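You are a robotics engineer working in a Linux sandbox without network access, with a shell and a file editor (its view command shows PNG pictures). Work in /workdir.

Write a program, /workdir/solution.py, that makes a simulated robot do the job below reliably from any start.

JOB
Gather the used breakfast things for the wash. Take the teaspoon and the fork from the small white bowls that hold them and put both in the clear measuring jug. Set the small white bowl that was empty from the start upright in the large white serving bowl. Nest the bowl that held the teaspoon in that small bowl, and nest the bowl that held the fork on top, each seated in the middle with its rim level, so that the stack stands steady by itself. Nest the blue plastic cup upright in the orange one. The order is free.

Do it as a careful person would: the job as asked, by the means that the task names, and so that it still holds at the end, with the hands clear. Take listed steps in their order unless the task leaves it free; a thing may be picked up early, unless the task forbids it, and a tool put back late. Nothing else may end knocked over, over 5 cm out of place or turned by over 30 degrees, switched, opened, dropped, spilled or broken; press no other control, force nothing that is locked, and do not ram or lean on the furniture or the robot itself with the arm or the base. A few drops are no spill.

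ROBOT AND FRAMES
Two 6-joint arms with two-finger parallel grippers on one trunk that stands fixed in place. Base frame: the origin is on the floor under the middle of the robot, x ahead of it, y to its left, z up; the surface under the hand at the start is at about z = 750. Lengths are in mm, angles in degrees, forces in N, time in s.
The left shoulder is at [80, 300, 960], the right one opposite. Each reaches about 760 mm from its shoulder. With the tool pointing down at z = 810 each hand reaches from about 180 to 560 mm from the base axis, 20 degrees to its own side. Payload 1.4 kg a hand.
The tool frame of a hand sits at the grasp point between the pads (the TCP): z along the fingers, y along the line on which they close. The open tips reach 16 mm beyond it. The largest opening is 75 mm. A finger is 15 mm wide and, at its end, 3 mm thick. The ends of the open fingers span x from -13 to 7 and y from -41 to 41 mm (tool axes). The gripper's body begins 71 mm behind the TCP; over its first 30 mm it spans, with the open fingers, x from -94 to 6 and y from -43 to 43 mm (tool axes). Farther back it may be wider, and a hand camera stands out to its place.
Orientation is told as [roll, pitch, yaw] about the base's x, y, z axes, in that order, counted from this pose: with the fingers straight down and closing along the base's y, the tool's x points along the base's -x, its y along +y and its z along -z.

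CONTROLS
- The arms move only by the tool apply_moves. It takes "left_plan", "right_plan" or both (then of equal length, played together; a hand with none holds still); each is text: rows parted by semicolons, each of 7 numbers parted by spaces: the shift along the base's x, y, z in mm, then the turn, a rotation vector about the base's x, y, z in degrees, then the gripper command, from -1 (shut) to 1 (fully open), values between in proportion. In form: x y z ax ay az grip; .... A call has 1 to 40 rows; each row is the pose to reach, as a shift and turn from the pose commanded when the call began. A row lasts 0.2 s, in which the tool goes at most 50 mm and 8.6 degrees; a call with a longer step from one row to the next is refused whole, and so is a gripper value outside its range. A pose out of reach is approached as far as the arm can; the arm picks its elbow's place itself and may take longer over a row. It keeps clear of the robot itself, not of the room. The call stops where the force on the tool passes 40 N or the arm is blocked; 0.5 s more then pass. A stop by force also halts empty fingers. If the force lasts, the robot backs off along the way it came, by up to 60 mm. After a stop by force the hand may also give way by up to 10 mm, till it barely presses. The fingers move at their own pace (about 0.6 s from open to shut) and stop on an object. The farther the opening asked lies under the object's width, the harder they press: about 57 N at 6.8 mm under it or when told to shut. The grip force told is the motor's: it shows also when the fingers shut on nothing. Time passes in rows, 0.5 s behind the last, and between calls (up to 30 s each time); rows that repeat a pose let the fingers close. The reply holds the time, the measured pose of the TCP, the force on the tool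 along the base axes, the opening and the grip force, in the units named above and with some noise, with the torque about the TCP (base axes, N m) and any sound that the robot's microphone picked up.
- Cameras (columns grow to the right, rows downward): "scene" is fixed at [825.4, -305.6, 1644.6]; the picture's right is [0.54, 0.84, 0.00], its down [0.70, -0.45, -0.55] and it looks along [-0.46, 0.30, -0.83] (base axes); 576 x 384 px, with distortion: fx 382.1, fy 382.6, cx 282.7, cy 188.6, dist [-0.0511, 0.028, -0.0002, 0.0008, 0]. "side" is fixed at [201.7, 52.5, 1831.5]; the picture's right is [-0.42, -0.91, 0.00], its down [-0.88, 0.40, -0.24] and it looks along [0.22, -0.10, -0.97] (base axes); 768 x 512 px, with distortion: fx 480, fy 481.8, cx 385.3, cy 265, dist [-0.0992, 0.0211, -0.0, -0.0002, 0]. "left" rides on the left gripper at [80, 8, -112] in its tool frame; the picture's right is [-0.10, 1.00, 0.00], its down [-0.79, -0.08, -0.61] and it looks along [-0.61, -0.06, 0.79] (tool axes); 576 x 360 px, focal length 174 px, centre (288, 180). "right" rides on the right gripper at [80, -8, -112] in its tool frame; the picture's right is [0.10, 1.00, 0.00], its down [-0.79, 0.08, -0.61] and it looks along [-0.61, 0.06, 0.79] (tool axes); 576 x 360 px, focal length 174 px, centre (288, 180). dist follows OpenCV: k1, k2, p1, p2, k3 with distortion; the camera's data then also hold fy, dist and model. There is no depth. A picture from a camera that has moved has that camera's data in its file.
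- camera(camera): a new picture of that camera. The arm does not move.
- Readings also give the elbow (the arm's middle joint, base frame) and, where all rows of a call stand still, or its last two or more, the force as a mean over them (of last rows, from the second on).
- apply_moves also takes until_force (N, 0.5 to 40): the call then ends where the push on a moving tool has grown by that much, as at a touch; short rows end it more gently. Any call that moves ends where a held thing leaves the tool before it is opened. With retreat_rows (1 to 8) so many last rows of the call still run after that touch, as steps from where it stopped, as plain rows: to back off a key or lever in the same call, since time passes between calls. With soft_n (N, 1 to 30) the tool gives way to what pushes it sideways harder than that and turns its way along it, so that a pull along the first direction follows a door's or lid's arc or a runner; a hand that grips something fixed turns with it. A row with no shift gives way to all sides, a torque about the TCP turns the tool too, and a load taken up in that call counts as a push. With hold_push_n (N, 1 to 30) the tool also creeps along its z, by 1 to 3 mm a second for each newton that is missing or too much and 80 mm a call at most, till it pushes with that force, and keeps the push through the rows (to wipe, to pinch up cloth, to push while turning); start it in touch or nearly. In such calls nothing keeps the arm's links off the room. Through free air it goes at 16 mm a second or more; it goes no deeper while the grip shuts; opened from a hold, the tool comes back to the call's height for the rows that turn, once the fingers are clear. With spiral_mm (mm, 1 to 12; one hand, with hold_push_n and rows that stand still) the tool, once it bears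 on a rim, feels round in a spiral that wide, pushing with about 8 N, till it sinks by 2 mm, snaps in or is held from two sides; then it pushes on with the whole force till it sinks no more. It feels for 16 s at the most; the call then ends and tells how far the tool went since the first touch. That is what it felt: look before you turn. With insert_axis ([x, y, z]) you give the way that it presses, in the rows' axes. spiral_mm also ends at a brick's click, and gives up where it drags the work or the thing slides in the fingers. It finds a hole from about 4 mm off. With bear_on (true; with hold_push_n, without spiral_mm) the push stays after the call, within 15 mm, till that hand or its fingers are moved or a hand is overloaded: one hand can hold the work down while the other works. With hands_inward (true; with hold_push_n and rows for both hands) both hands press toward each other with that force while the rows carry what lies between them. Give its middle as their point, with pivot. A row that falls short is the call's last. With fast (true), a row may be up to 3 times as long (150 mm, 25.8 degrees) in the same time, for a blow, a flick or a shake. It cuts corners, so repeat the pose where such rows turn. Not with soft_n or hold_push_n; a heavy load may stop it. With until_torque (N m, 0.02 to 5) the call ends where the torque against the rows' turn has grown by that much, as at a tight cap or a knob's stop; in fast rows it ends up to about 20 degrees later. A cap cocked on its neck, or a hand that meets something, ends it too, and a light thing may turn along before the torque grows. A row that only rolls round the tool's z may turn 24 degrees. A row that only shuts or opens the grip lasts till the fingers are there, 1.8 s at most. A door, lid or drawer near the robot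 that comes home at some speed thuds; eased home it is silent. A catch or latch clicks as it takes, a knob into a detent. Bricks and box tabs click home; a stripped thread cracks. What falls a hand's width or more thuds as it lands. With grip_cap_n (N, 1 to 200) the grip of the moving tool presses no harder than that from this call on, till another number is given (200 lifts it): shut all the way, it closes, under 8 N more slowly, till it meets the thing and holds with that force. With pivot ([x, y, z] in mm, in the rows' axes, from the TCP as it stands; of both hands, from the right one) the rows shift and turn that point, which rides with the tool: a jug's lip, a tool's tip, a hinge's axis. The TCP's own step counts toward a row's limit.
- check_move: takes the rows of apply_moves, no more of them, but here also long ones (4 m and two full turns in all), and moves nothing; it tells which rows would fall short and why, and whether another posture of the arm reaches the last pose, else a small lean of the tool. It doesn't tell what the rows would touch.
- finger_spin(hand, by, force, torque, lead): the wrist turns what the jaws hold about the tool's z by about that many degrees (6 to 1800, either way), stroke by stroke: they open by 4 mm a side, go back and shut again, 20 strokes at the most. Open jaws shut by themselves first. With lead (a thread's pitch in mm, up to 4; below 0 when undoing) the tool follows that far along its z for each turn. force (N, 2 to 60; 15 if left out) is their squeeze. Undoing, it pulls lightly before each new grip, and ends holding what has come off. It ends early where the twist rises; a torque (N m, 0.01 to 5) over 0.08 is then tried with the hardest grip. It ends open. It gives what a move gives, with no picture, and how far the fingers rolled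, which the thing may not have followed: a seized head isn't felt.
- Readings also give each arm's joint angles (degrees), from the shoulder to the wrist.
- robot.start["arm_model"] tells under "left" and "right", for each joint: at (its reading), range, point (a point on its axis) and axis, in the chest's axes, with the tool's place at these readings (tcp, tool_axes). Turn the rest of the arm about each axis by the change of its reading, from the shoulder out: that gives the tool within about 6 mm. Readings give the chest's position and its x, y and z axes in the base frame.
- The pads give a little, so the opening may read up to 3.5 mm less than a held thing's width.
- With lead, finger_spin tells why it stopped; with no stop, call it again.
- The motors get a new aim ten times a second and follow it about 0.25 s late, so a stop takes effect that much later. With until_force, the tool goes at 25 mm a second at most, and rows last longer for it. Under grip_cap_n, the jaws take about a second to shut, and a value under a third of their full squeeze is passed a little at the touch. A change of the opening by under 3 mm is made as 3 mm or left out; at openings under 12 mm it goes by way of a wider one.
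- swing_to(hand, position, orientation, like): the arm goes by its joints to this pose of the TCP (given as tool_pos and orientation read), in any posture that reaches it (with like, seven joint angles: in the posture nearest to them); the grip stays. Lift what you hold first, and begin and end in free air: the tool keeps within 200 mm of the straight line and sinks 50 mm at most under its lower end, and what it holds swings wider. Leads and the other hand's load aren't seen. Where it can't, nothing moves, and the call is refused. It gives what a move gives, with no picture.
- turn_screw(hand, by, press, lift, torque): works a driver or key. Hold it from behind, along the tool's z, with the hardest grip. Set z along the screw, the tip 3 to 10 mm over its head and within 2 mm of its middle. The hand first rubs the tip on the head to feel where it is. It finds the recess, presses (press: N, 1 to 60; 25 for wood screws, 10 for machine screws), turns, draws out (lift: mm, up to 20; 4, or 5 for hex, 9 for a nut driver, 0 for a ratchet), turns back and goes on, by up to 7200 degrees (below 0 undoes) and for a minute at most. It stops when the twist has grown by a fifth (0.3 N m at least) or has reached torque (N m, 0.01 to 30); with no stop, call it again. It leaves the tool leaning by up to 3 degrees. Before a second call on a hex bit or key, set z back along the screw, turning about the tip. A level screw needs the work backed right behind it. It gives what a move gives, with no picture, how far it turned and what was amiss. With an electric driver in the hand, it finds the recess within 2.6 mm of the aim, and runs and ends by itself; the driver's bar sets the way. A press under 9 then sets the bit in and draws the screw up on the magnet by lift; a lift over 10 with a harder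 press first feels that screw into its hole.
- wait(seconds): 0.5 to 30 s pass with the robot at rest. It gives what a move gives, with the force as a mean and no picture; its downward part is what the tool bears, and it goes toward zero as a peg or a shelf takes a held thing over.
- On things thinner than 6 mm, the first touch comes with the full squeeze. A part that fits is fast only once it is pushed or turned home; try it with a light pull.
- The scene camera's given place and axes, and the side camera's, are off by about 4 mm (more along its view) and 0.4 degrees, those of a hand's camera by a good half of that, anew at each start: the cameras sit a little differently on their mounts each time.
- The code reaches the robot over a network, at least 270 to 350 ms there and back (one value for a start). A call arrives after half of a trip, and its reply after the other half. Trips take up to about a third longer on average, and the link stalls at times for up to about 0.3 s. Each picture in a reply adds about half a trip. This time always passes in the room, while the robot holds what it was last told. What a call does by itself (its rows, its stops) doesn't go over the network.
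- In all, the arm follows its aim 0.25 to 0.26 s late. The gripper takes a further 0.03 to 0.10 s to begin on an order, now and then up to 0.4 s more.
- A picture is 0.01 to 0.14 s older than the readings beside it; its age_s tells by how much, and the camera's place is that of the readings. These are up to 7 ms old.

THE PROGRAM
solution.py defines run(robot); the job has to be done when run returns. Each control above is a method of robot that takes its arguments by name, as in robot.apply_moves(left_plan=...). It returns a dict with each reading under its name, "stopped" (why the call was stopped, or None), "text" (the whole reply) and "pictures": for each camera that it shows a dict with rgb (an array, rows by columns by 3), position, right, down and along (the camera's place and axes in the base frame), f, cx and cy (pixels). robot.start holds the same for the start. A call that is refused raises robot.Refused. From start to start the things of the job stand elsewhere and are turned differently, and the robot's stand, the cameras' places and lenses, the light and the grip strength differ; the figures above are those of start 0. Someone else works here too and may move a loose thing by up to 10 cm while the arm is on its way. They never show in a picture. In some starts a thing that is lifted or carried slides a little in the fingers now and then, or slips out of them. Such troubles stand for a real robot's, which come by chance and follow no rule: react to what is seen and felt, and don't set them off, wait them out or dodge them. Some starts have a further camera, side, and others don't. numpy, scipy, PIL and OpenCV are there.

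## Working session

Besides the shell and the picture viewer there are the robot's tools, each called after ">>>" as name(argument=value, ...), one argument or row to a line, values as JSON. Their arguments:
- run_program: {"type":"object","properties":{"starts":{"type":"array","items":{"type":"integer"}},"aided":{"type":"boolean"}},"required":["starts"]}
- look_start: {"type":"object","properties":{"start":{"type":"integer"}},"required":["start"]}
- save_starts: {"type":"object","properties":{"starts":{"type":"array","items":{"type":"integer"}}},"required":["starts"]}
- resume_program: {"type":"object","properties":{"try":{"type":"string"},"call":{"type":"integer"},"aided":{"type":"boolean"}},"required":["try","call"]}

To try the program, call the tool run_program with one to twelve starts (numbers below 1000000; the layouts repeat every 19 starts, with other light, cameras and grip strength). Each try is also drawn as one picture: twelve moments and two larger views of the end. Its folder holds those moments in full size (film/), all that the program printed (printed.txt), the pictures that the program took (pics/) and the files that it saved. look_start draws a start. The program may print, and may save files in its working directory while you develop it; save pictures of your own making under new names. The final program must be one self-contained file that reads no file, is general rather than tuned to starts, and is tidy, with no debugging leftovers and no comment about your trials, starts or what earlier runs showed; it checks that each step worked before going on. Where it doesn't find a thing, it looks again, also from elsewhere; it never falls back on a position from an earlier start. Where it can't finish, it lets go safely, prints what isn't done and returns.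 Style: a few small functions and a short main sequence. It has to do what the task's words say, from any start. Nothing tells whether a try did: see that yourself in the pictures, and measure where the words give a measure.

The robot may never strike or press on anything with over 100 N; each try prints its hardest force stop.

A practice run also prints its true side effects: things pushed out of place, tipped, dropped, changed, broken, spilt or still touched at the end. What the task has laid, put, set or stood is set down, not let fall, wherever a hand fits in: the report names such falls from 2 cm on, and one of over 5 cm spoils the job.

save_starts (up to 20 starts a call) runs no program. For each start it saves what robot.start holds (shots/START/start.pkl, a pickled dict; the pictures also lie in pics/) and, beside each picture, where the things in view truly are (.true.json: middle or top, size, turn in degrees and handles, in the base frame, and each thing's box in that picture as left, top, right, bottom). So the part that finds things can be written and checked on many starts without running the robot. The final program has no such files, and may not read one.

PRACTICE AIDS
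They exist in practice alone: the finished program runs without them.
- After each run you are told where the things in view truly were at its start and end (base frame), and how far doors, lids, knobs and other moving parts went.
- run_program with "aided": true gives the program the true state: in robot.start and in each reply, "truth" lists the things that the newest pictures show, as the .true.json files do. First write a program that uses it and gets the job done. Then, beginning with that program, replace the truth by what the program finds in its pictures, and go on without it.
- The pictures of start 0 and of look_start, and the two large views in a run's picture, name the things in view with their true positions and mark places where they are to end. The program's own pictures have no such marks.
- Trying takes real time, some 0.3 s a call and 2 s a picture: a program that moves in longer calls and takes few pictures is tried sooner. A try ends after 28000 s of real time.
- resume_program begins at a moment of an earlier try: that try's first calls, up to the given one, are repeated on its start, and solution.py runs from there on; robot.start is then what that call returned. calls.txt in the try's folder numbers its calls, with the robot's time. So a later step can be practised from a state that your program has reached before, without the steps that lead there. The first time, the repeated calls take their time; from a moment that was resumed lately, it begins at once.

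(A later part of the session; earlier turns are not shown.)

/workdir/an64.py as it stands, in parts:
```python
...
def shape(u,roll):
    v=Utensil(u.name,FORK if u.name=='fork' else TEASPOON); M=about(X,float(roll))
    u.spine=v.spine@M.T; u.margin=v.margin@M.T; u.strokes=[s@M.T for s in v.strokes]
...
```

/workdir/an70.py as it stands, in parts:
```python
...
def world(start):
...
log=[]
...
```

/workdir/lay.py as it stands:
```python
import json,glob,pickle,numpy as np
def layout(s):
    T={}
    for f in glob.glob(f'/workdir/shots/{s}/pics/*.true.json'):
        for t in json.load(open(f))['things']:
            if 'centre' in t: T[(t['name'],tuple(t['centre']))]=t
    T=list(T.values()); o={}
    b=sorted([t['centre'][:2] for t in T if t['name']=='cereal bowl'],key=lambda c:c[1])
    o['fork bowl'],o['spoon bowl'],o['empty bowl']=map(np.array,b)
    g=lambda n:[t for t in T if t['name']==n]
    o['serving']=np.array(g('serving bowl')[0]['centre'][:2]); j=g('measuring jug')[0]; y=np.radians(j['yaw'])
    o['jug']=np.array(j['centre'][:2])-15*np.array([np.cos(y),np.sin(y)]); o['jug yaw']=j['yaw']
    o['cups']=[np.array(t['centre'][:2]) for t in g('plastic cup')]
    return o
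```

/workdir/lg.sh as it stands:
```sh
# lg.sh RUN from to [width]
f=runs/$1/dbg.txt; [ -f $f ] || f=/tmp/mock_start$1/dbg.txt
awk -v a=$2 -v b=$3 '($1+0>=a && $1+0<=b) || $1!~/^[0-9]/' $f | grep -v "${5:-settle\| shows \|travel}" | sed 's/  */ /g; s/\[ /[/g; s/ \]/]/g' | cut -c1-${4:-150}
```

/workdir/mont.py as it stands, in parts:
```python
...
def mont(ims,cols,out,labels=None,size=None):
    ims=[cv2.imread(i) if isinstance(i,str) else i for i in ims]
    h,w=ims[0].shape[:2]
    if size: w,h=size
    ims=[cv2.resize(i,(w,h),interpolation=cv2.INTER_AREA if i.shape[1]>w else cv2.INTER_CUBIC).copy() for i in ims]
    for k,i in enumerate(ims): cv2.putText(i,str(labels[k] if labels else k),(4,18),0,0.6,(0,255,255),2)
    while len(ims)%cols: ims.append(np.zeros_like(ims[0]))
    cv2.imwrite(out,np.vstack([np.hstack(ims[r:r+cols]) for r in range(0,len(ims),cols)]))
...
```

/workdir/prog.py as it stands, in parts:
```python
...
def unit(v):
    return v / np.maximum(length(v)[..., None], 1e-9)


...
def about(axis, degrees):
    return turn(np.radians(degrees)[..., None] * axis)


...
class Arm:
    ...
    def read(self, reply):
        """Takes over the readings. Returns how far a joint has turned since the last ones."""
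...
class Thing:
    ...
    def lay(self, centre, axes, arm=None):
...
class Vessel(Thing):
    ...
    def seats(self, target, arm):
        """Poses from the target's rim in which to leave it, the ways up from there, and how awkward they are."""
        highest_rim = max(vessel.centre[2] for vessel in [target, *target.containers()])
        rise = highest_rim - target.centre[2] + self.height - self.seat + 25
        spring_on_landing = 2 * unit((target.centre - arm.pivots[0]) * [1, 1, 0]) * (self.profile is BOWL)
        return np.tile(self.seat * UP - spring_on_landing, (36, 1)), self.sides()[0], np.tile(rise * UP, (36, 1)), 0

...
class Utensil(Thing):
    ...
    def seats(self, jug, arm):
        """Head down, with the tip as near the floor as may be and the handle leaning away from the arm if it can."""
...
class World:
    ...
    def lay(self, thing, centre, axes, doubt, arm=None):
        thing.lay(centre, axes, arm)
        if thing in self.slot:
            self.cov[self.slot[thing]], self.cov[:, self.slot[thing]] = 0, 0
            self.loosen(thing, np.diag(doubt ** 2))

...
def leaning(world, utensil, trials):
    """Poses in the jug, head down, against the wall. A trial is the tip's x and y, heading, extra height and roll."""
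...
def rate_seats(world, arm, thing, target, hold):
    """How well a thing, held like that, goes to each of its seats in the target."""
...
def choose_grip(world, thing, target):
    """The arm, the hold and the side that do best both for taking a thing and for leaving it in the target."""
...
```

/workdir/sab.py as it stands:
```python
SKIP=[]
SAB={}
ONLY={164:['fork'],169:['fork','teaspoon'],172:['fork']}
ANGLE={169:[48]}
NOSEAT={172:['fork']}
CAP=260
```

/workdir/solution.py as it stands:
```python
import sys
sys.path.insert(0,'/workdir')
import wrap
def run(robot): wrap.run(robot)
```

```bash
cd /workdir; bash lg.sh 051_start164 48 170 170 | grep -v "look\| roll \| closely\|moving" | head -70; echo ======; bash lg.sh 052_start172 68 210 170 | grep -v "look\| roll \| closely\|moving" | head -60
```

```text
49 state fork [-196.9 -45.7 -79.9] [-1.8 -26.6]
49 grip right -43.1 [29.4 0. 3.1] 32.0
52 track fork 0.46 0.49 [460.2 -147.4 821.4] [1.4 8.8 6.3] -34.9
54 to 45 [0.2 0.5 2.6]
55 track fork 0.46 0.47 [460.2 -141.7 820.4] [-0. 5.7 -1.] -34.5
57 to 18 [-0.6 0.9 1.8]
58 T fork[455,-179,810] y-92 t37 z743 cerea[450,-230,784] y-90 t1 z749
58 track fork 0.45 0.43 [460.6 -140.8 820.6] [0.4 0.9 0.2] -33.8
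60 to 0 [0.1 -0.5 4.7]
61 T fork[456,-170,807] y-93 t29 z751 cerea[451,-224,789] y-90 t9 z741
61 track fork 0.42 0.42 [461.2 -138.4 818.8] [0.6 2.5 -1.8] -34.4
63 to 0 [0.6 -1.1 0.5]
64 T fork[457,-165,805] y-94 t24 z756 cerea[451,-221,791] y-91 t13 z738
64 track fork 0.42 0.44 [460.5 -138.9 819.1] [-0.7 -0.5 0.3] -33.2
64 TROUBLE the fork is not where it was
71 T fork[453,-176,810] y-89 t37 z743 cerea[452,-228,784] y-88 t0 z750
74 state fork [-194.9 -27.8 -75.8] [-1.8 -31.3]
74 grip right 18.2 [-2. 0. 4.6] 24.0
77 track fork 0.52 0.53 [454.4 -140.3 821.3] [-6.1 -1.4 2.2] -33.4
79 to 45 [0.1 1.8 0.3]
80 track fork 0.52 0.53 [454. -139.5 820.7] [-0.4 0.8 -0.7] -33.2
82 to 18 [0.5 -1.1 -0.2]
83 track fork 0.50 0.48 [454.2 -139.9 821.2] [0.2 -0.4 0.5] -33.4
85 to 0 [-0.2 -0.6 -0.]
86 track fork 0.50 0.55 [454.9 -135.7 819.2] [0.6 4.1 -2.] -32.3
88 to 0 [-0.7 1.4 0.3]
89 track fork 0.50 0.52 [454.7 -135.9 818.4] [-0.1 -0.2 -0.8] -32.5
89 at [-0.2 0.2 0.6]
99 T fork[267,-359,1026] y-154 t76 z929
103 T fork[267,-359,1026] y-153 t77 z929
106 T fork[268,-359,1027] y-153 t77 z929
107 inspected fork 0.19 8.6 [-5.1 -2.5 -8.2] [3.4 -23.6 -9.5]
107 seat 395 -35.1
112 T fork[646,-111,1015] y14 t102 z917
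118 T fork[643,-116,1009] y11 t103 z911
120 off 144.0 [-2.4 -1.5 -0.2] [-56. -2.8] 1.00
123 T fork[645,-115,958] y12 t103 z861
125 off 96.0 [-0.4 0.8 -4.4] [-56. -2.2] 1.00
128 T fork[645,-114,917] y14 t103 z819
129 T fork[645,-114,916] y14 t103 z819
130 off 48.0 [1.1 0.2 0.9] [-55.9 -3.1] 1.00
133 T fork[644,-117,886] y11 t102 z789
135 off 20.8 [-0.5 -0.5 -1.8] [-56. -2.] 1.00
138 T fork[645,-115,869] y12 t102 z771
140 off 0.00 [1.3 -0.2 1.5] [-56.1 -2.8] 1.00
150 T fork[619,-122,846] y13 t116 z754
159 in jug fork 0.29 [609.8 -119.8 877.5]
159 state fork [-45.6 -8.6 -17.3] [-31.6 46.9]
159 STEP teaspoon
159 STEP empty bowl
159 STEP teaspoon's bowl
159 STEP fork's bowl
159 STEP blue cup
161 cpu 88.7 MB 271
======
75 T fork[250,-361,1042] y-156 t47 z963
82 inspected fork 0.23 8.5 [-11.3 -5.3 -1.1] [7.4 5.6 9.8]
82 SABOTAGE no seat
82 seat 605 -991.2
97 TROUBLE the jug is out of reach
104 T fork[500,-127,810] y-88 t37 z743 cerea[501,-179,784] y-87 t0 z750
119 state fork [-163.7 2. -75.4] [0.4 -31.4]
119 grip right 13.8 [-2. 0. 4.6] 24.0
122 track fork 0.47 0.49 [499.9 -102.5 822.] [-2.2 -8.2 2.6] -33.7
124 to 45 [-1.3 -0. -0.2]
125 track fork 0.45 0.45 [500.8 -101.4 821.8] [0.8 1.1 -0.2] -34.8
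127 to 18 [1.3 0.7 2.5]
128 track fork 0.47 0.50 [500.5 -101.7 821.] [-0.2 -0.3 -0.8] -34.5
130 to 0 [-0.2 -0.2 0.2]
131 track fork 0.44 0.41 [500.3 -102.9 821.1] [-0.2 -1.2 0.1] -34.3
131 at [-0.2 1.1 -0.2]
142 T fork[261,-358,1042] y-156 t55 z955
149 inspected fork 0.23 8.5 [-0.7 -0.3 0.4] [2.8 1.6 4.2]
149 seat 605 5.3
154 T fork[666,-95,1011] y-175 t84 z913
160 T fork[665,-95,1004] y-174 t85 z905
162 off 144.0 [-2.7 -0.2 -5.9] [-53.9 -18.2] 1.00
165 T fork[669,-96,965] y-174 t87 z867
167 off 96.0 [0.6 -1.4 4.3] [-54.2 -17.8] 1.00
170 T fork[667,-95,915] y-180 t87 z817
172 off 48.0 [1.4 0.7 3.] [-54. -18.3] 1.00
175 T fork[665,-96,886] y-177 t86 z788
177 off 20.8 [0.6 -0.6 0.5] [-54. -18.1] 1.00
180 T fork[662,-95,864] y177 t86 z766
182 off 0.00 [-1. 0.4 -0.6] [-54. -18.3] 1.00
192 T measu[682,-96,822] y-7 t0 z750 fork[688,-78,842] y-155 t69 z747
201 in jug fork 0.26 [704.1 -68.8 873.3]
201 state fork [37.4 27.5 -21.4] [-30.5 48.5]
201 STEP teaspoon
201 STEP empty bowl
201 STEP teaspoon's bowl
201 STEP fork's bowl
201 STEP blue cup
203 cpu 131.9 MB 280
```

View /workdir/runs/051_start164/film.png

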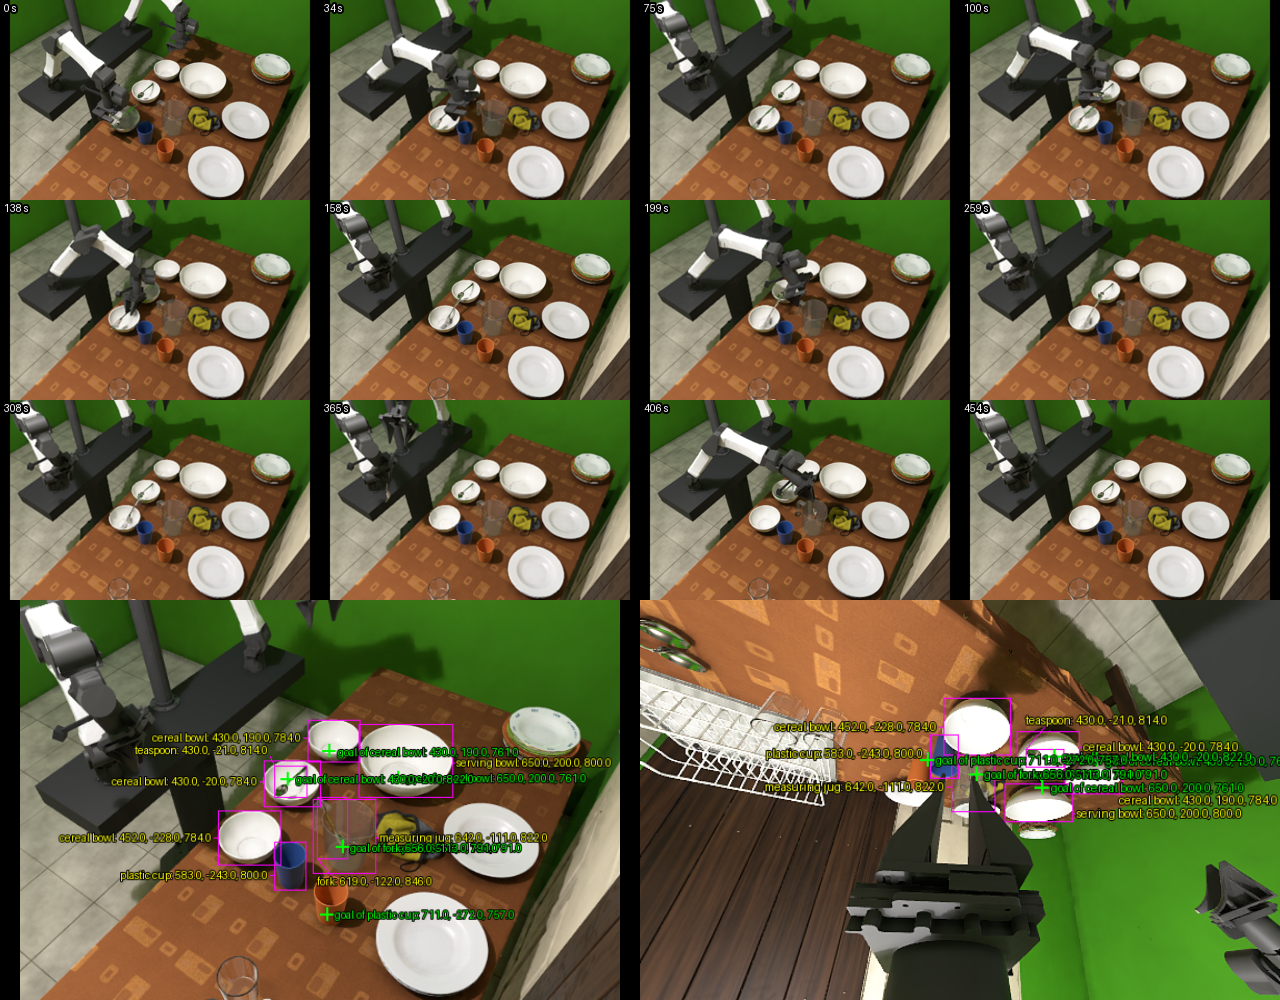

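```bash
cd /workdir && cat > an76.py <<'E'
import sys
exec(open('an70.py').read().split('for start in map')[0])
import lay
for start in map(int,sys.argv[2:]):
    w=world(start); o=lay.layout(start); w.lay(w.jug,np.r_[o['jug'],895],np.eye(3),P.ON_TABLE); out=[]
    for u,b,(dy,z) in zip(w.cutlery,w.bowls[1:],((42,809),(33,823))):
        u.lay(np.r_[b.centre[0],b.centre[1]+dy,z],P.about(P.UP,-90.)); u.inside=b
    for u,h in zip(w.cutlery[::-1],(20,215)):
        arm,hold,side=P.choose_grip(w,u,w.jug); g=log[-1]
        sc=P.rate_seats(w,arm,u,w.jug,hold); off,sa,ways,_=u.seats(w.jug,arm); k=sc.argmax()
        away=-sa[k][:2,0]@P.unit((w.jug.centre-arm.pivots[0])[:2])
        out.append(f"{arm.name[0]} {g[2]:4.0f} a{g[4]:3.0f} x{hold[0][0]:3.0f} lean{np.degrees(np.arcsin(away)):3.0f}")
        c,a=P.leaning(w,u,np.array([[*(w.jug.centre[:2]+[-20,-15]),h,0,0]],float)); u.lay(c[0],a[0]); u.inside=w.jug
    print(start,' | '.join(out),flush=True)
E
export OMP_NUM_THREADS=1; python3 an76.py prog_v17.py $(seq 0 18) > /tmp/a17.txt & python3 an76.py prog.py $(seq 0 18) > /tmp/a18.txt; wait; paste /tmp/a17.txt /tmp/a18.txt
```

```text
0 r   27 a 24 x -2 lean 14 | l  -11 a 24 x -2 lean 14	0 r   27 a 24 x -2 lean 14 | l  -11 a 24 x -2 lean 14
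1 r   11 a  8 x -1 lean 14 | l -100 a  8 x -1 lean  6	1 r   11 a  8 x -1 lean 14 | l -100 a  8 x -1 lean  6
2 r   26 a 24 x -2 lean 14 | l  -22 a 24 x -2 lean  6	2 r   26 a 24 x -2 lean 14 | l  -22 a 24 x -2 lean  6
3 r   25 a 24 x  6 lean 14 | l  -10 a 24 x -2 lean  6	3 r   25 a 24 x  6 lean 14 | l  -10 a 24 x -2 lean  6
4 r   25 a 24 x  6 lean 14 | l  -10 a 24 x -2 lean  6	4 r   25 a 24 x  6 lean 14 | l  -10 a 24 x -2 lean  6
5 r   11 a  8 x -1 lean 14 | l  -26 a 16 x -1 lean  6	5 r   11 a  8 x -1 lean 14 | l  -26 a 16 x -1 lean  6
6 r   31 a 24 x -2 lean 14 | r  -12 a  8 x -1 lean 15	6 r   31 a 24 x -2 lean 14 | r  -12 a  8 x -1 lean 15
7 r   24 a 16 x -1 lean 14 | l    5 a 24 x -2 lean 14	7 r   24 a 16 x -1 lean 14 | l    5 a 24 x -2 lean 14
8 r   27 a 24 x -2 lean 14 | r   -9 a 16 x -1 lean 15	8 r   27 a 24 x -2 lean 14 | r   -9 a 16 x -1 lean 15
9 r   11 a  8 x -1 lean 14 | l    1 a 24 x -2 lean  5	9 r   11 a  8 x -1 lean 14 | l    1 a 24 x -2 lean  5
10 r   26 a 24 x -2 lean 14 | r  -13 a  8 x -1 lean 15	10 r   26 a 24 x -2 lean 14 | r  -13 a  8 x -1 lean 15
11 r   24 a 16 x -1 lean 14 | r  -44 a  8 x -1 lean 19	11 r   24 a 16 x -1 lean 14 | r  -44 a  8 x -1 lean 19
12 r   17 a 24 x -2 lean  6 | r  -74 a  0 x  0 lean 19	12 r   17 a 24 x -2 lean  6 | r  -74 a  0 x  0 lean 19
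13 r   19 a 16 x -1 lean 14 | r   -8 a 16 x -1 lean 26	13 r   19 a 16 x -1 lean 14 | r   -8 a 16 x -1 lean 26
14 r   24 a 16 x -1 lean 14 | r  -43 a  8 x -1 lean 19	14 r   24 a 16 x -1 lean 14 | r  -43 a  8 x -1 lean 19
15 r   11 a  8 x -1 lean 14 | l    5 a 24 x -2 lean 14	15 r   11 a  8 x -1 lean 14 | l    5 a 24 x -2 lean 14
16 r   15 a  8 x -1 lean 14 | l   -5 a 16 x -1 lean 14	16 r   15 a  8 x -1 lean 14 | l   -5 a 16 x -1 lean 14
17 r   24 a 16 x -1 lean 14 | r  -50 a  8 x -1 lean 19	17 r   24 a 16 x -1 lean 14 | r  -50 a  8 x -1 lean 19
18 r   15 a  8 x -1 lean 14 | l   -5 a 16 x -1 lean 14	18 r   15 a  8 x -1 lean 14 | l   -5 a 16 x -1 lean 14
```

```bash
cd /workdir && printf 'SKIP=[]\nSAB={}\n' > sab.py && python3 build.py && cp prog.py prog_v18.py && cp solution.py solution_v18.py && diff solution_v17.py solution.py; grep -n "trace\b\|print\|open(" solution.py
```

```text
1398 lines, longest 120
457c457
<         """Head down, with the tip as near the floor as may be and the handle leaning away from the arm."""
---
>         """Head down, with the tip as near the floor as may be and the handle leaning away from the arm if it can."""
459,460c459,460
<             np.arange(-45, 46, 15), [6, 14, 22, 30], [-26, 5], [-20, 0, 20], [16, 25, 38, 54, 75])
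<         heading = about(UP, bearing(jug.centre - arm.pivots[0]) + swing)
---
>             np.arange(-45, 46, 15), [-24, -12, 6, 14, 22, 30], [-26, 5], [-20, 0, 20], [16, 25, 38, 54, 75])
>         heading, slant = about(UP, bearing(jug.centre - arm.pivots[0]) + swing), 133 * np.tan(np.radians(lean))
462c462
<         ahead = np.clip(32 - 133 * np.tan(np.radians(lean)), -30 + np.abs(aside) / 3, farthest)
---
>         ahead = np.maximum(np.clip(32 - slant, -30 + np.abs(aside) / 3, farthest), -32 - slant)
465c465
<         awkward = np.abs(swing) / 20 - lean / 4 + np.abs(aside) / 5
---
>         awkward = np.abs(swing) / 20 - lean / 4 + np.abs(aside) / 5 + 40 * (lean < 0)
1066c1066
<     arm = utensil.arm
---
>     arm, hand_at_home = utensil.arm, tool_pose(utensil.hold(), *utensil.home)[1]
1072a1073,1080
>         utensil.home = touching_down(world, utensil, hand_at_home @ utensil.hold()[1].T)
> 
> 
> def touching_down(world, utensil, axes):
>     """The pose with these axes in which a utensil just touches the place where it was taken."""
>     centre = utensil.home[0] + (utensil.home[1] - axes) @ utensil.middle
>     spine = placed(utensil.spine, centre, axes)
>     return centre + (world.ground(spine) + 2 - spine[:, 2]).max() * UP, axes
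1309a1318
>             park(world, but=thing.arm)
1386:        print("Nothing is done: the small bowls were not found.")
1398:        print(f"Not done: the {thing.name} into the {target.name}.")
```

>>> run_program(
  starts=[173,174,175,176,177,178,179,180,181,182],
)

```text
start 173: the program ran to its end; ended at 734 s after 467 calls; force stops 0; side effects: none; picture: runs/053_start173/film.png
truly, at the start (base frame, mm): teaspoon middle [380.0, 29.0, 814.0], turned -90.0 degrees; measuring jug middle [578.0, -59.0, 822.0], turned 95.0 degrees; fork middle [400.0, -180.0, 828.0], turned -90.0 degrees; cereal bowl middle [380.0, 240.0, 784.0], turned -90.0 degrees; serving bowl middle [600.0, 250.0, 800.0], turned -90.0 degrees; cereal bowl middle [380.0, 30.0, 784.0], turned -90.0 degrees; cereal bowl top [380.0, 240.0, 758.0], turned -90.0 degrees; cereal bowl middle [400.0, -180.0, 784.0], turned -90.0 degrees; bowl top [380.0, 30.0, 758.0], turned -90.0 degrees; plastic cup middle [591.0, -304.0, 800.0], turned 90.0 degrees; plastic beaker top [645.0, -205.0, 754.0], turned -168.0 degrees; plastic cup middle [645.0, -205.0, 800.0], turned -168.0 degrees; tumbler middle [610.0, -475.0, 796.0], turned -90.0 degrees; tumbler middle [622.0, -568.0, 796.0], turned -90.0 degrees; microfibre cloth middle [715.0, 64.0, 768.0], its own corners [[606.0, 96.0, 755.0], [715.0, 60.0, 753.0], [763.0, 23.0, 753.0], [717.0, 60.0, 791.0]], 31% lying open
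truly, at the end (base frame, mm): teaspoon middle [572.0, -82.0, 802.0], turned 103.0 degrees; measuring jug middle [578.0, -59.0, 822.0], turned 95.0 degrees; fork middle [589.0, -69.0, 835.0], turned -154.0 degrees; cereal bowl middle [599.0, 253.0, 792.0], turned -19.0 degrees; serving bowl middle [600.0, 250.0, 800.0], turned -90.0 degrees; cereal bowl middle [599.0, 253.0, 817.0], turned -39.0 degrees; cereal bowl top [599.0, 253.0, 766.0], turned -19.0 degrees; cereal bowl middle [600.0, 250.0, 841.0], turned -59.0 degrees; bowl top [599.0, 253.0, 791.0], turned -39.0 degrees; plastic cup middle [648.0, -206.0, 844.0], turned 42.0 degrees; plastic beaker top [648.0, -206.0, 754.0], turned -167.0 degrees

start 174: the program ran to its end; ended at 747 s after 488 calls; force stops 0; side effects: none; picture: runs/053_start174/film.png
truly, at the start (base frame, mm): teaspoon middle [380.0, 29.0, 814.0], turned -90.0 degrees; measuring jug middle [560.0, -45.0, 822.0], turned -90.0 degrees; fork middle [400.0, -180.0, 828.0], turned -90.0 degrees; cereal bowl middle [380.0, 240.0, 784.0], turned -90.0 degrees; serving bowl middle [600.0, 250.0, 800.0], turned -90.0 degrees; cereal bowl middle [380.0, 30.0, 784.0], turned -90.0 degrees; cereal bowl top [380.0, 240.0, 758.0], turned -90.0 degrees; cereal bowl middle [400.0, -180.0, 784.0], turned -90.0 degrees; bowl top [380.0, 30.0, 758.0], turned -90.0 degrees; plastic cup middle [538.0, -295.0, 800.0], turned 132.0 degrees; plastic beaker top [661.0, -255.0, 754.0], turned 92.0 degrees; plastic cup middle [661.0, -255.0, 800.0], turned 92.0 degrees; tumbler middle [610.0, -475.0, 796.0], turned -90.0 degrees; tumbler middle [622.0, -568.0, 796.0], turned -90.0 degrees; microfibre cloth middle [715.0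, 64.0, 768.0], its own corners [[606.0, 96.0, 755.0], [715.0, 60.0, 753.0], [763.0, 23.0, 753.0], [717.0, 60.0, 791.0]], 31% lying open
truly, at the end (base frame, mm): teaspoon middle [559.0, -44.0, 805.0], turned 159.0 degrees; measuring jug middle [560.0, -45.0, 822.0], turned -90.0 degrees; fork middle [567.0, -17.0, 836.0], turned -149.0 degrees; cereal bowl middle [600.0, 251.0, 792.0], turned -36.0 degrees; serving bowl middle [600.0, 250.0, 800.0], turned -90.0 degrees; cereal bowl middle [597.0, 250.0, 817.0], turned -33.0 degrees; cereal bowl middle [595.0, 252.0, 841.0], turned -75.0 degrees; bowl top [597.0, 250.0, 791.0], turned -33.0 degrees; plastic cup middle [662.0, -254.0, 844.0], turned 67.0 degrees; plastic beaker top [663.0, -254.0, 754.0], turned 93.0 degrees

start 175: the program ran to its end; ended at 1005 s after 591 calls; force stops 0; side effects: none; picture: runs/053_start175/film.png
truly, at the start (base frame, mm): teaspoon middle [380.0, 29.0, 814.0], turned -90.0 degrees; measuring jug middle [560.0, -45.0, 822.0], turned -90.0 degrees; fork middle [400.0, -180.0, 828.0], turned -90.0 degrees; cereal bowl middle [380.0, 240.0, 784.0], turned -90.0 degrees; serving bowl middle [600.0, 250.0, 800.0], turned -90.0 degrees; cereal bowl middle [380.0, 30.0, 784.0], turned -90.0 degrees; cereal bowl top [380.0, 240.0, 758.0], turned -90.0 degrees; cereal bowl middle [400.0, -180.0, 784.0], turned -90.0 degrees; bowl top [380.0, 30.0, 758.0], turned -90.0 degrees; plastic cup middle [567.0, -257.0, 800.0], turned 34.0 degrees; plastic beaker top [670.0, -180.0, 754.0], turned -90.0 degrees; tumbler middle [610.0, -475.0, 796.0], turned -90.0 degrees; plastic cup middle [670.0, -180.0, 800.0], turned -90.0 degrees; tumbler middle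 [622.0, -568.0, 796.0], turned -90.0 degrees; microfibre cloth middle [715.0, 64.0, 768.0], its own corners [[606.0, 96.0, 755.0], [715.0, 60.0, 753.0], [763.0, 23.0, 753.0], [717.0, 60.0, 791.0]], 31% lying open
truly, at the end (base frame, mm): teaspoon middle [558.0, -37.0, 806.0], turned 150.0 degrees; measuring jug middle [560.0, -43.0, 822.0], turned -87.0 degrees; fork middle [569.0, -23.0, 835.0], turned -147.0 degrees; cereal bowl middle [599.0, 251.0, 792.0], turned -41.0 degrees; serving bowl middle [600.0, 250.0, 800.0], turned -90.0 degrees; cereal bowl middle [598.0, 248.0, 817.0], turned -50.0 degrees; cereal bowl top [599.0, 251.0, 766.0], turned -41.0 degrees; cereal bowl middle [597.0, 250.0, 841.0], turned -28.0 degrees; bowl top [598.0, 248.0, 791.0], turned -50.0 degrees; plastic cup middle [671.0, -179.0, 845.0], turned -21.0 degrees; plastic beaker top [671.0, -179.0, 754.0], turned -90.0 degrees; tumbler middle [610.0, -475.0, 796.0], turned -90.0 degrees

start 176: the program ran to its end; ended at 756 s after 470 calls; force stops 0; side effects: none; picture: runs/053_start176/film.png
truly, at the start (base frame, mm): teaspoon middle [430.0, 79.0, 814.0], turned -90.0 degrees; measuring jug middle [642.0, -40.0, 822.0], turned -2.0 degrees; fork middle [450.0, -130.0, 828.0], turned -90.0 degrees; cereal bowl middle [430.0, 290.0, 784.0], turned -90.0 degrees; serving bowl middle [650.0, 300.0, 800.0], turned -90.0 degrees; cereal bowl middle [430.0, 80.0, 784.0], turned -90.0 degrees; cereal bowl top [430.0, 290.0, 758.0], turned -90.0 degrees; cereal bowl middle [450.0, -130.0, 784.0], turned -90.0 degrees; bowl top [430.0, 80.0, 758.0], turned -90.0 degrees; plastic cup middle [581.0, -238.0, 800.0], turned -179.0 degrees; plastic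 beaker top [706.0, -166.0, 754.0], turned 70.0 degrees; tumbler middle [660.0, -425.0, 796.0], turned -90.0 degrees; plastic cup middle [706.0, -166.0, 800.0], turned 70.0 degrees; tumbler middle [672.0, -518.0, 796.0], turned -90.0 degrees; microfibre cloth middle [765.0, 114.0, 768.0], its own corners [[656.0, 146.0, 755.0], [765.0, 110.0, 753.0], [813.0, 73.0, 753.0], [767.0, 110.0, 791.0]], 31% lying open
truly, at the end (base frame, mm): teaspoon middle [622.0, -47.0, 807.0], turned 121.0 degrees; measuring jug middle [642.0, -40.0, 822.0], turned -2.0 degrees; fork middle [640.0, -41.0, 836.0], turned -158.0 degrees; cereal bowl middle [649.0, 301.0, 792.0], turned 0.0 degrees; serving bowl middle [650.0, 300.0, 800.0], turned -90.0 degrees; cereal bowl middle [648.0, 300.0, 817.0], turned -1.0 degrees; cereal bowl middle [646.0, 301.0, 841.0], turned -20.0 degrees; bowl top [648.0, 300.0, 791.0], turned -1.0 degrees; plastic cup middle [711.0, -161.0, 844.0], turned 117.0 degrees; plastic beaker top [711.0, -162.0, 754.0], turned 71.0 degrees

start 177: the program ran to its end; ended at 890 s after 547 calls; force stops 0; side effects: none; picture: runs/053_start177/film.png
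truly, at the start (base frame, mm): teaspoon middle [380.0, -71.0, 814.0], turned -90.0 degrees; measuring jug middle [560.0, -145.0, 822.0], turned -90.0 degrees; fork middle [400.0, -280.0, 828.0], turned -90.0 degrees; cereal bowl middle [380.0, 140.0, 784.0], turned -90.0 degrees; serving bowl middle [600.0, 150.0, 800.0], turned -90.0 degrees; cereal bowl middle [380.0, -70.0, 784.0], turned -90.0 degrees; cereal bowl top [380.0, 140.0, 758.0], turned -90.0 degrees; cereal bowl middle [400.0, -280.0, 784.0], turned -90.0 degrees; bowl top [380.0, -70.0, 758.0], turned -90.0 degrees; plastic cup middle [637.0, -448.0, 800.0], turned 8.0 degrees; plastic beaker top [670.0, -280.0, 754.0], turned -90.0 degrees; plastic cup middle [670.0, -280.0, 800.0], turned -90.0 degrees; tumbler middle [610.0, -575.0, 796.0], turned -90.0 degrees; hanging loop middle [754.0, -104.0, 753.0]; microfibre cloth middle [715.0, -36.0, 768.0], its own corners [[606.0, -4.0, 755.0], [715.0, -40.0, 753.0], [763.0, -77.0, 753.0], [717.0, -40.0, 791.0]], 31% lying open; tumbler middle [622.0, -668.0, 796.0], turned -90.0 degrees
truly, at the end (base frame, mm): teaspoon middle [561.0, -126.0, 805.0], turned -110.0 degrees; measuring jug middle [560.0, -145.0, 822.0], turned -90.0 degrees; fork middle [579.0, -123.0, 839.0], turned -161.0 degrees; cereal bowl middle [606.0, 150.0, 792.0], turned -40.0 degrees; serving bowl middle [600.0, 150.0, 800.0], turned -90.0 degrees; cereal bowl middle [606.0, 148.0, 817.0], turned -38.0 degrees; cereal bowl middle [607.0, 147.0, 841.0], turned -29.0 degrees; bowl top [606.0, 148.0, 791.0], turned -38.0 degrees; plastic cup middle [671.0, -283.0, 844.0], turned -1.0 degrees; plastic beaker top [671.0, -283.0, 754.0], turned -84.0 degrees

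start 178: the program ran to its end; ended at 879 s after 523 calls; force stops 0; side effects: none; picture: runs/053_start178/film.png
truly, at the start (base frame, mm): teaspoon middle [380.0, 79.0, 814.0], turned -90.0 degrees; measuring jug middle [560.0, 5.0, 822.0], turned -90.0 degrees; fork middle [400.0, -130.0, 828.0], turned -90.0 degrees; cereal bowl middle [380.0, 290.0, 784.0], turned -90.0 degrees; serving bowl middle [600.0, 300.0, 800.0], turned -90.0 degrees; cereal bowl middle [380.0, 80.0, 784.0], turned -90.0 degrees; cereal bowl top [380.0, 290.0, 758.0], turned -90.0 degrees; cereal bowl middle [400.0, -130.0, 784.0], turned -90.0 degrees; bowl top [380.0, 80.0, 758.0], turned -90.0 degrees; plastic cup middle [541.0, -255.0, 800.0], turned -136.0 degrees; plastic beaker top [657.0, -161.0, 754.0], turned 110.0 degrees; tumbler middle [610.0, -425.0, 796.0], turned -90.0 degrees; plastic cup middle [657.0, -161.0, 800.0], turned 110.0 degrees; tumbler middle [622.0, -518.0, 796.0], turned -90.0 degrees; microfibre cloth middle [715.0, 114.0, 768.0], its own corners [[606.0, 146.0, 755.0], [715.0, 110.0, 753.0], [763.0, 73.0, 753.0], [717.0, 110.0, 791.0]], 31% lying open
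truly, at the end (base frame, mm): teaspoon middle [563.0, 16.0, 805.0], turned -177.0 degrees; measuring jug middle [560.0, 5.0, 822.0], turned -90.0 degrees; fork middle [576.0, 31.0, 839.0], turned -145.0 degrees; cereal bowl middle [599.0, 301.0, 792.0], turned -39.0 degrees; serving bowl middle [600.0, 300.0, 800.0], turned -90.0 degrees; cereal bowl middle [599.0, 305.0, 817.0], turned 0.0 degrees; cereal bowl top [599.0, 301.0, 766.0], turned -39.0 degrees; cereal bowl middle [598.0, 306.0, 841.0], turned -79.0 degrees; bowl top [599.0, 305.0, 791.0], turned 0.0 degrees; plastic cup middle [662.0, -158.0, 844.0], turned -177.0 degrees; plastic beaker top [662.0, -158.0, 754.0], turned 106.0 degrees; tumbler middle [610.0, -425.0, 796.0], turned -90.0 degrees

start 179: the program ran to its end; ended at 808 s after 527 calls; force stops 0; side effects: none; picture: runs/053_start179/film.png
truly, at the start (base frame, mm): teaspoon middle [330.0, -71.0, 814.0], turned -90.0 degrees; measuring jug middle [504.0, -192.0, 822.0], turned -89.0 degrees; fork middle [350.0, -280.0, 828.0], turned -90.0 degrees; cereal bowl middle [330.0, 140.0, 784.0], turned -90.0 degrees; serving bowl middle [550.0, 150.0, 800.0], turned -90.0 degrees; cereal bowl middle [330.0, -70.0, 784.0], turned -90.0 degrees; cereal bowl top [330.0, 140.0, 758.0], turned -90.0 degrees; cereal bowl middle [350.0, -280.0, 784.0], turned -90.0 degrees; bowl top [330.0, -70.0, 758.0], turned -90.0 degrees; plastic cup middle [485.0, -414.0, 800.0], turned -116.0 degrees; plastic beaker top [607.0, -338.0, 754.0], turned -98.0 degrees; plastic cup middle [607.0, -338.0, 800.0], turned -98.0 degrees; tumbler middle [560.0, -575.0, 796.0], turned -90.0 degrees; hanging loop middle [704.0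, -104.0, 753.0]; microfibre cloth middle [665.0, -36.0, 768.0], its own corners [[556.0, -4.0, 755.0], [665.0, -40.0, 753.0], [713.0, -77.0, 753.0], [667.0, -40.0, 791.0]], 31% lying open; tumbler middle [572.0, -668.0, 796.0], turned -90.0 degrees
truly, at the end (base frame, mm): teaspoon middle [489.0, -157.0, 814.0], turned -134.0 degrees; measuring jug middle [502.0, -194.0, 822.0], turned -92.0 degrees; fork middle [513.0, -174.0, 835.0], turned -161.0 degrees; cereal bowl middle [550.0, 146.0, 792.0], turned -70.0 degrees; serving bowl middle [550.0, 150.0, 800.0], turned -90.0 degrees; cereal bowl middle [548.0, 147.0, 817.0], turned -60.0 degrees; cereal bowl top [550.0, 146.0, 766.0], turned -70.0 degrees; cereal bowl middle [548.0, 147.0, 841.0], turned -15.0 degrees; bowl top [548.0, 147.0, 791.0], turned -60.0 degrees; plastic cup middle [610.0, -338.0, 844.0], turned -100.0 degrees; plastic beaker top [611.0, -338.0, 754.0], turned -96.0 degrees; plastic cup middle [611.0, -338.0, 800.0], turned -96.0 degrees

start 180: the program ran to its end; ended at 734 s after 465 calls; force stops 0; side effects: none; picture: runs/053_start180/film.png
truly, at the start (base frame, mm): teaspoon middle [430.0, 79.0, 814.0], turned -90.0 degrees; measuring jug middle [591.0, 50.0, 822.0], turned 89.0 degrees; fork middle [450.0, -130.0, 828.0], turned -90.0 degrees; cereal bowl middle [430.0, 290.0, 784.0], turned -90.0 degrees; serving bowl middle [650.0, 300.0, 800.0], turned -90.0 degrees; cereal bowl middle [430.0, 80.0, 784.0], turned -90.0 degrees; cereal bowl top [430.0, 290.0, 758.0], turned -90.0 degrees; cereal bowl middle [450.0, -130.0, 784.0], turned -90.0 degrees; bowl top [430.0, 80.0, 758.0], turned -90.0 degrees; plastic cup middle [570.0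, -291.0, 800.0], turned 28.0 degrees; plastic beaker top [711.0, -192.0, 754.0], turned -87.0 degrees; tumbler middle [660.0, -425.0, 796.0], turned -90.0 degrees; plastic cup middle [711.0, -192.0, 800.0], turned -87.0 degrees; tumbler middle [672.0, -518.0, 796.0], turned -90.0 degrees; microfibre cloth middle [765.0, 114.0, 768.0], its own corners [[656.0, 146.0, 755.0], [765.0, 110.0, 753.0], [813.0, 73.0, 753.0], [767.0, 110.0, 791.0]], 31% lying open
truly, at the end (base frame, mm): teaspoon middle [590.0, 25.0, 806.0], turned 154.0 degrees; measuring jug middle [591.0, 50.0, 822.0], turned 89.0 degrees; fork middle [604.0, 38.0, 836.0], turned -145.0 degrees; cereal bowl middle [652.0, 302.0, 792.0], turned -10.0 degrees; serving bowl middle [650.0, 300.0, 800.0], turned -90.0 degrees; cereal bowl middle [653.0, 298.0, 817.0], turned -11.0 degrees; cereal bowl middle [652.0, 302.0, 841.0], turned -50.0 degrees; bowl top [653.0, 298.0, 791.0], turned -11.0 degrees; plastic cup middle [710.0, -189.0, 844.0], turned -32.0 degrees; plastic beaker top [710.0, -189.0, 754.0], turned -88.0 degrees

start 181: the program ran to its end; ended at 754 s after 480 calls; force stops 0; side effects: none; picture: runs/053_start181/film.png
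truly, at the start (base frame, mm): teaspoon middle [380.0, -71.0, 814.0], turned -90.0 degrees; measuring jug middle [552.0, -104.0, 822.0], turned 92.0 degrees; fork middle [400.0, -280.0, 828.0], turned -90.0 degrees; cereal bowl middle [380.0, 140.0, 784.0], turned -90.0 degrees; serving bowl middle [600.0, 150.0, 800.0], turned -90.0 degrees; cereal bowl middle [380.0, -70.0, 784.0], turned -90.0 degrees; cereal bowl top [380.0, 140.0, 758.0], turned -90.0 degrees; cereal bowl middle [400.0, -280.0, 784.0], turned -90.0 degrees; bowl top [380.0, -70.0, 758.0], turned -90.0 degrees; plastic cup middle [538.0, -326.0, 800.0], turned 53.0 degrees; plastic beaker top [670.0, -280.0, 754.0], turned -90.0 degrees; plastic cup middle [670.0, -280.0, 800.0], turned -90.0 degrees; tumbler middle [610.0, -575.0, 796.0], turned -90.0 degrees; hanging loop middle [754.0, -104.0, 753.0]; microfibre cloth middle [715.0, -36.0, 768.0], its own corners [[606.0, -4.0, 755.0], [715.0, -40.0, 753.0], [763.0, -77.0, 753.0], [717.0, -40.0, 791.0]], 31% lying open; tumbler middle [622.0, -668.0, 796.0], turned -90.0 degrees
truly, at the end (base frame, mm): teaspoon middle [556.0, -107.0, 807.0], turned -178.0 degrees; measuring jug middle [553.0, -104.0, 822.0], turned 92.0 degrees; fork middle [565.0, -117.0, 836.0], turned -156.0 degrees; cereal bowl middle [601.0, 154.0, 792.0], turned -48.0 degrees; serving bowl middle [600.0, 150.0, 800.0], turned -90.0 degrees; cereal bowl middle [602.0, 155.0, 817.0], turned -41.0 degrees; cereal bowl middle [603.0, 157.0, 841.0], turned -79.0 degrees; bowl top [602.0, 155.0, 791.0], turned -41.0 degrees; plastic cup middle [674.0, -278.0, 844.0], turned -7.0 degrees; plastic beaker top [674.0, -278.0, 754.0], turned -63.0 degrees

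start 182: the program ran to its end; ended at 715 s after 468 calls; force stops 0; side effects: none; picture: runs/053_start182/film.png
truly, at the start (base frame, mm): teaspoon middle [430.0, -21.0, 814.0], turned -90.0 degrees; measuring jug middle [610.0, -95.0, 822.0], turned -90.0 degrees; fork middle [450.0, -230.0, 828.0], turned -90.0 degrees; cereal bowl middle [430.0, 190.0, 784.0], turned -90.0 degrees; serving bowl middle [650.0, 200.0, 800.0], turned -90.0 degrees; cereal bowl middle [430.0, -20.0, 784.0], turned -90.0 degrees; cereal bowl top [430.0, 190.0, 758.0], turned -90.0 degrees; cereal bowl middle [450.0, -230.0, 784.0], turned -90.0 degrees; bowl top [430.0, -20.0, 758.0], turned -90.0 degrees; plastic cup middle [570.0, -454.0, 800.0], turned 86.0 degrees; plastic beaker top [641.0, -236.0, 754.0], turned -89.0 degrees; plastic cup middle [641.0, -236.0, 800.0], turned -89.0 degrees; tumbler middle [660.0, -525.0, 796.0], turned -90.0 degrees; tumbler middle [672.0, -618.0, 796.0], turned -90.0 degrees
truly, at the end (base frame, mm): teaspoon middle [606.0, -60.0, 811.0], turned -170.0 degrees; measuring jug middle [604.0, -97.0, 822.0], turned -96.0 degrees; fork middle [617.0, -80.0, 835.0], turned -163.0 degrees; cereal bowl middle [652.0, 201.0, 792.0], turned -4.0 degrees; serving bowl middle [650.0, 200.0, 800.0], turned -90.0 degrees; cereal bowl middle [653.0, 202.0, 817.0], turned -18.0 degrees; cereal bowl top [652.0, 201.0, 766.0], turned -4.0 degrees; cereal bowl middle [653.0, 201.0, 841.0], turned -50.0 degrees; bowl top [653.0, 202.0, 791.0], turned -18.0 degrees; plastic cup middle [644.0, -235.0, 845.0], turned 76.0 degrees; plastic beaker top [644.0, -235.0, 754.0], turned -88.0 degrees
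```

```bash
cd /workdir; cat runs/053_start*/printed.txt; python3 - <<'E'
import glob,cv2,mont
fs=[sorted(glob.glob(f'runs/053_start{s}/film/*.png'))[-1] for s in range(173,183)]
ims=[cv2.imread(f) for f in fs]; print(ims[0].shape)
h,w=ims[0].shape[:2]
mont.mont([i[int(.12*h):int(.92*h),int(.3*w):int(.85*w)] for i in ims],5,'viz/end053.png',list(range(173,183)),size=(380,368))
E
for s in 173 175 177 178 179 181; do echo -n "$s: "; python3 - <<E
import glob,os,re
names={int(os.path.basename(f)[:3]):os.path.basename(f)[4:-4] for f in glob.glob('runs/053_start$s/pics/*.png')}
L=[l.split() for l in open('runs/053_start$s/calls.txt') if l[0].isdigit()]
# calls at which all four (or three) cameras were used in a row
out=[];run=0
for l in L+[['9999','0','s','x']]:
    if l[3]=='camera': run+=1
    else:
        if run>=4: out.append(f"{int(l[0])-run}")
        run=0
print(' '.join(out))
E
done
```

```text
(400, 640, 3)
173: 7 50 74 112 124 153 191 203 229 265 295 331 361 397 428 9995
175: 7 50 73 111 124 149 188 214 252 264 290 326 356 392 412 444 486 522 552 9995
177: 7 51 74 112 124 150 188 200 216 243 278 314 344 380 413 449 485 9995
178: 7 50 73 111 124 155 207 245 260 286 322 352 388 418 454 484 9995
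179: 7 50 73 79 97 135 147 170 208 220 246 282 312 348 385 422 458 488 9995
181: 7 50 73 111 123 146 184 196 222 258 288 324 344 375 411 441 9995
```

View /workdir/viz/end053.png

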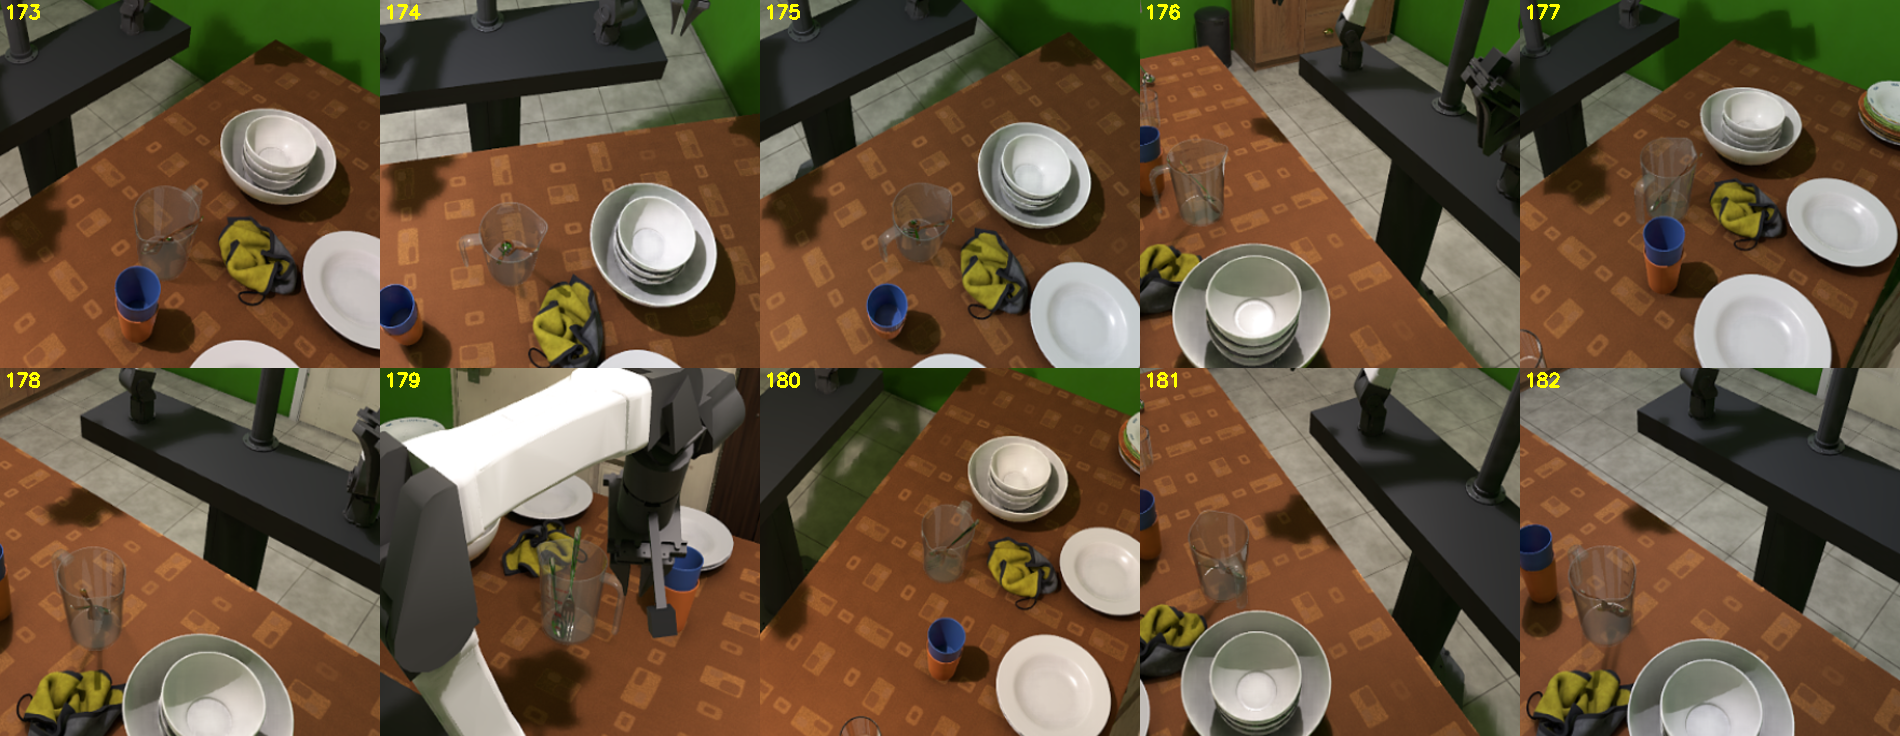

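```bash
cd /workdir && for r in "175 124 264" "175 392 445" "177 200 243" "178 124 210" "179 50 100" "181 288 345"; do set -- $r; echo "== $r"; awk -v a=$2 -v b=$3 '$1+0>=a && $1+0<=b {printf "%s", ($4=="camera" ? " c"$1 : ".")} END{print ""}' runs/053_start$1/calls.txt; done; ls runs/053_start175/pics | grep png | sed -n 45,110p | tr '\n' ' '
```

```text
== 175 124 264
 c124 c125 c126 c127.. c130.. c133.. c136.. c139.. c142...... c149 c150 c151 c152.. c155.. c158.. c161.. c164.. c167.. c170.. c173.. c176.. c179........ c188 c189 c190 c191.. c194.. c197.. c200.. c203.. c206....... c214 c215 c216 c217.. c220 c221 c222.. c225 c226 c227.. c230 c231 c232.. c235 c236 c237.. c240 c241 c242......... c252 c253 c254 c255.. c258.. c261.. c264
== 175 392 445
 c392 c393 c394 c395 c396 c397 c398 c399.. c402.. c405...... c412 c413 c414 c415.. c418.... c423.. c426.. c429.. c432... c436 c437 c438..... c444 c445
== 177 200 243
 c200 c201 c202 c203.. c206.. c209...... c216 c217 c218 c219.. c222.. c225.. c228.. c231.. c234........ c243
== 178 124 210
 c124 c125 c126 c127.. c130.. c133.. c136.. c139.. c142............ c155 c156 c157 c158.. c161.. c164.. c167.. c170.. c173.. c176.. c179.. c182.. c185......... c195.. c198.. c201 c202.... c207 c208 c209 c210
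== 179 50 100
 c50 c51 c52 c53.. c56.. c59.. c62.. c65....... c73 c74 c75 c76.. c79 c80 c81 c82.. c85.. c88.. c91 c92.... c97 c98 c99 c100
== 181 288 345
 c288 c289 c290 c291.. c294 c295 c296.. c299 c300 c301.. c304 c305 c306.. c309 c310 c311....... c319 c320 c321.. c324 c325 c326 c327 c328 c329 c330 c331.. c334.. c337...... c344 c345
105_scene.png 106_side.png 109_right.png 110_scene.png 111_side.png 114_right.png 115_scene.png 116_side.png 127_scene.png 128_side.png 129_left.png 130_right.png 134_right.png 138_right.png 141_scene.png 142_side.png 143_left.png 144_right.png 148_left.png 151_left.png 154_left.png 158_left.png 161_left.png 169_scene.png 170_side.png 171_left.png 172_right.png 175_left.png 178_left.png 182_left.png 185_left.png 189_left.png 192_left.png 195_left.png 198_left.png 202_left.png 212_scene.png 213_side.png 214_left.png 215_right.png 219_left.png 222_left.png 225_left.png 228_left.png 231_left.png 240_scene.png 241_side.png 242_left.png 243_right.png 246_left.png 247_scene.png 248_side.png 251_left.png 252_scene.png 253_side.png 256_left.png 257_scene.png 258_side.png 261_left.png 262_scene.png 263_side.png 266_left.png 267_scene.png 268_side.png 278_scene.png 279_side.png 
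```

```bash
cd /workdir && cat > an77.py <<'E'
import glob,os,sys,cv2,mont
def pics(s):
    L=[int(l.split()[0]) for l in open(f'runs/053_start{s}/calls.txt') if l[0].isdigit() and l.split()[3]=='camera']
    F=[f for f in sorted(glob.glob(f'runs/053_start{s}/pics/*.png')) if not os.path.basename(f).startswith('000')]
    assert len(L)==len(F),(len(L),len(F)); return dict(zip(L,F))
ims=[];lab=[]
for spec in sys.argv[3:]:
    s,cs=spec.split(':'); P=pics(s)
    for c in cs.split(','): ims.append(P[int(c)]); lab.append(f'{s} c{c} '+os.path.basename(P[int(c)])[4:-4])
mont.mont(ims,int(sys.argv[2]),sys.argv[1],lab,size=(480,310))
E
python3 an77.py viz/r1.png 4 175:130,142,149,155,167,179,206,214 178:130,142,155,167,185,195,201,207; python3 an77.py viz/r2.png 4 177:200,206,209,216,219,222,234,243 179:56,65,73,79,82,91,97,100
```

```text
(no output)
```

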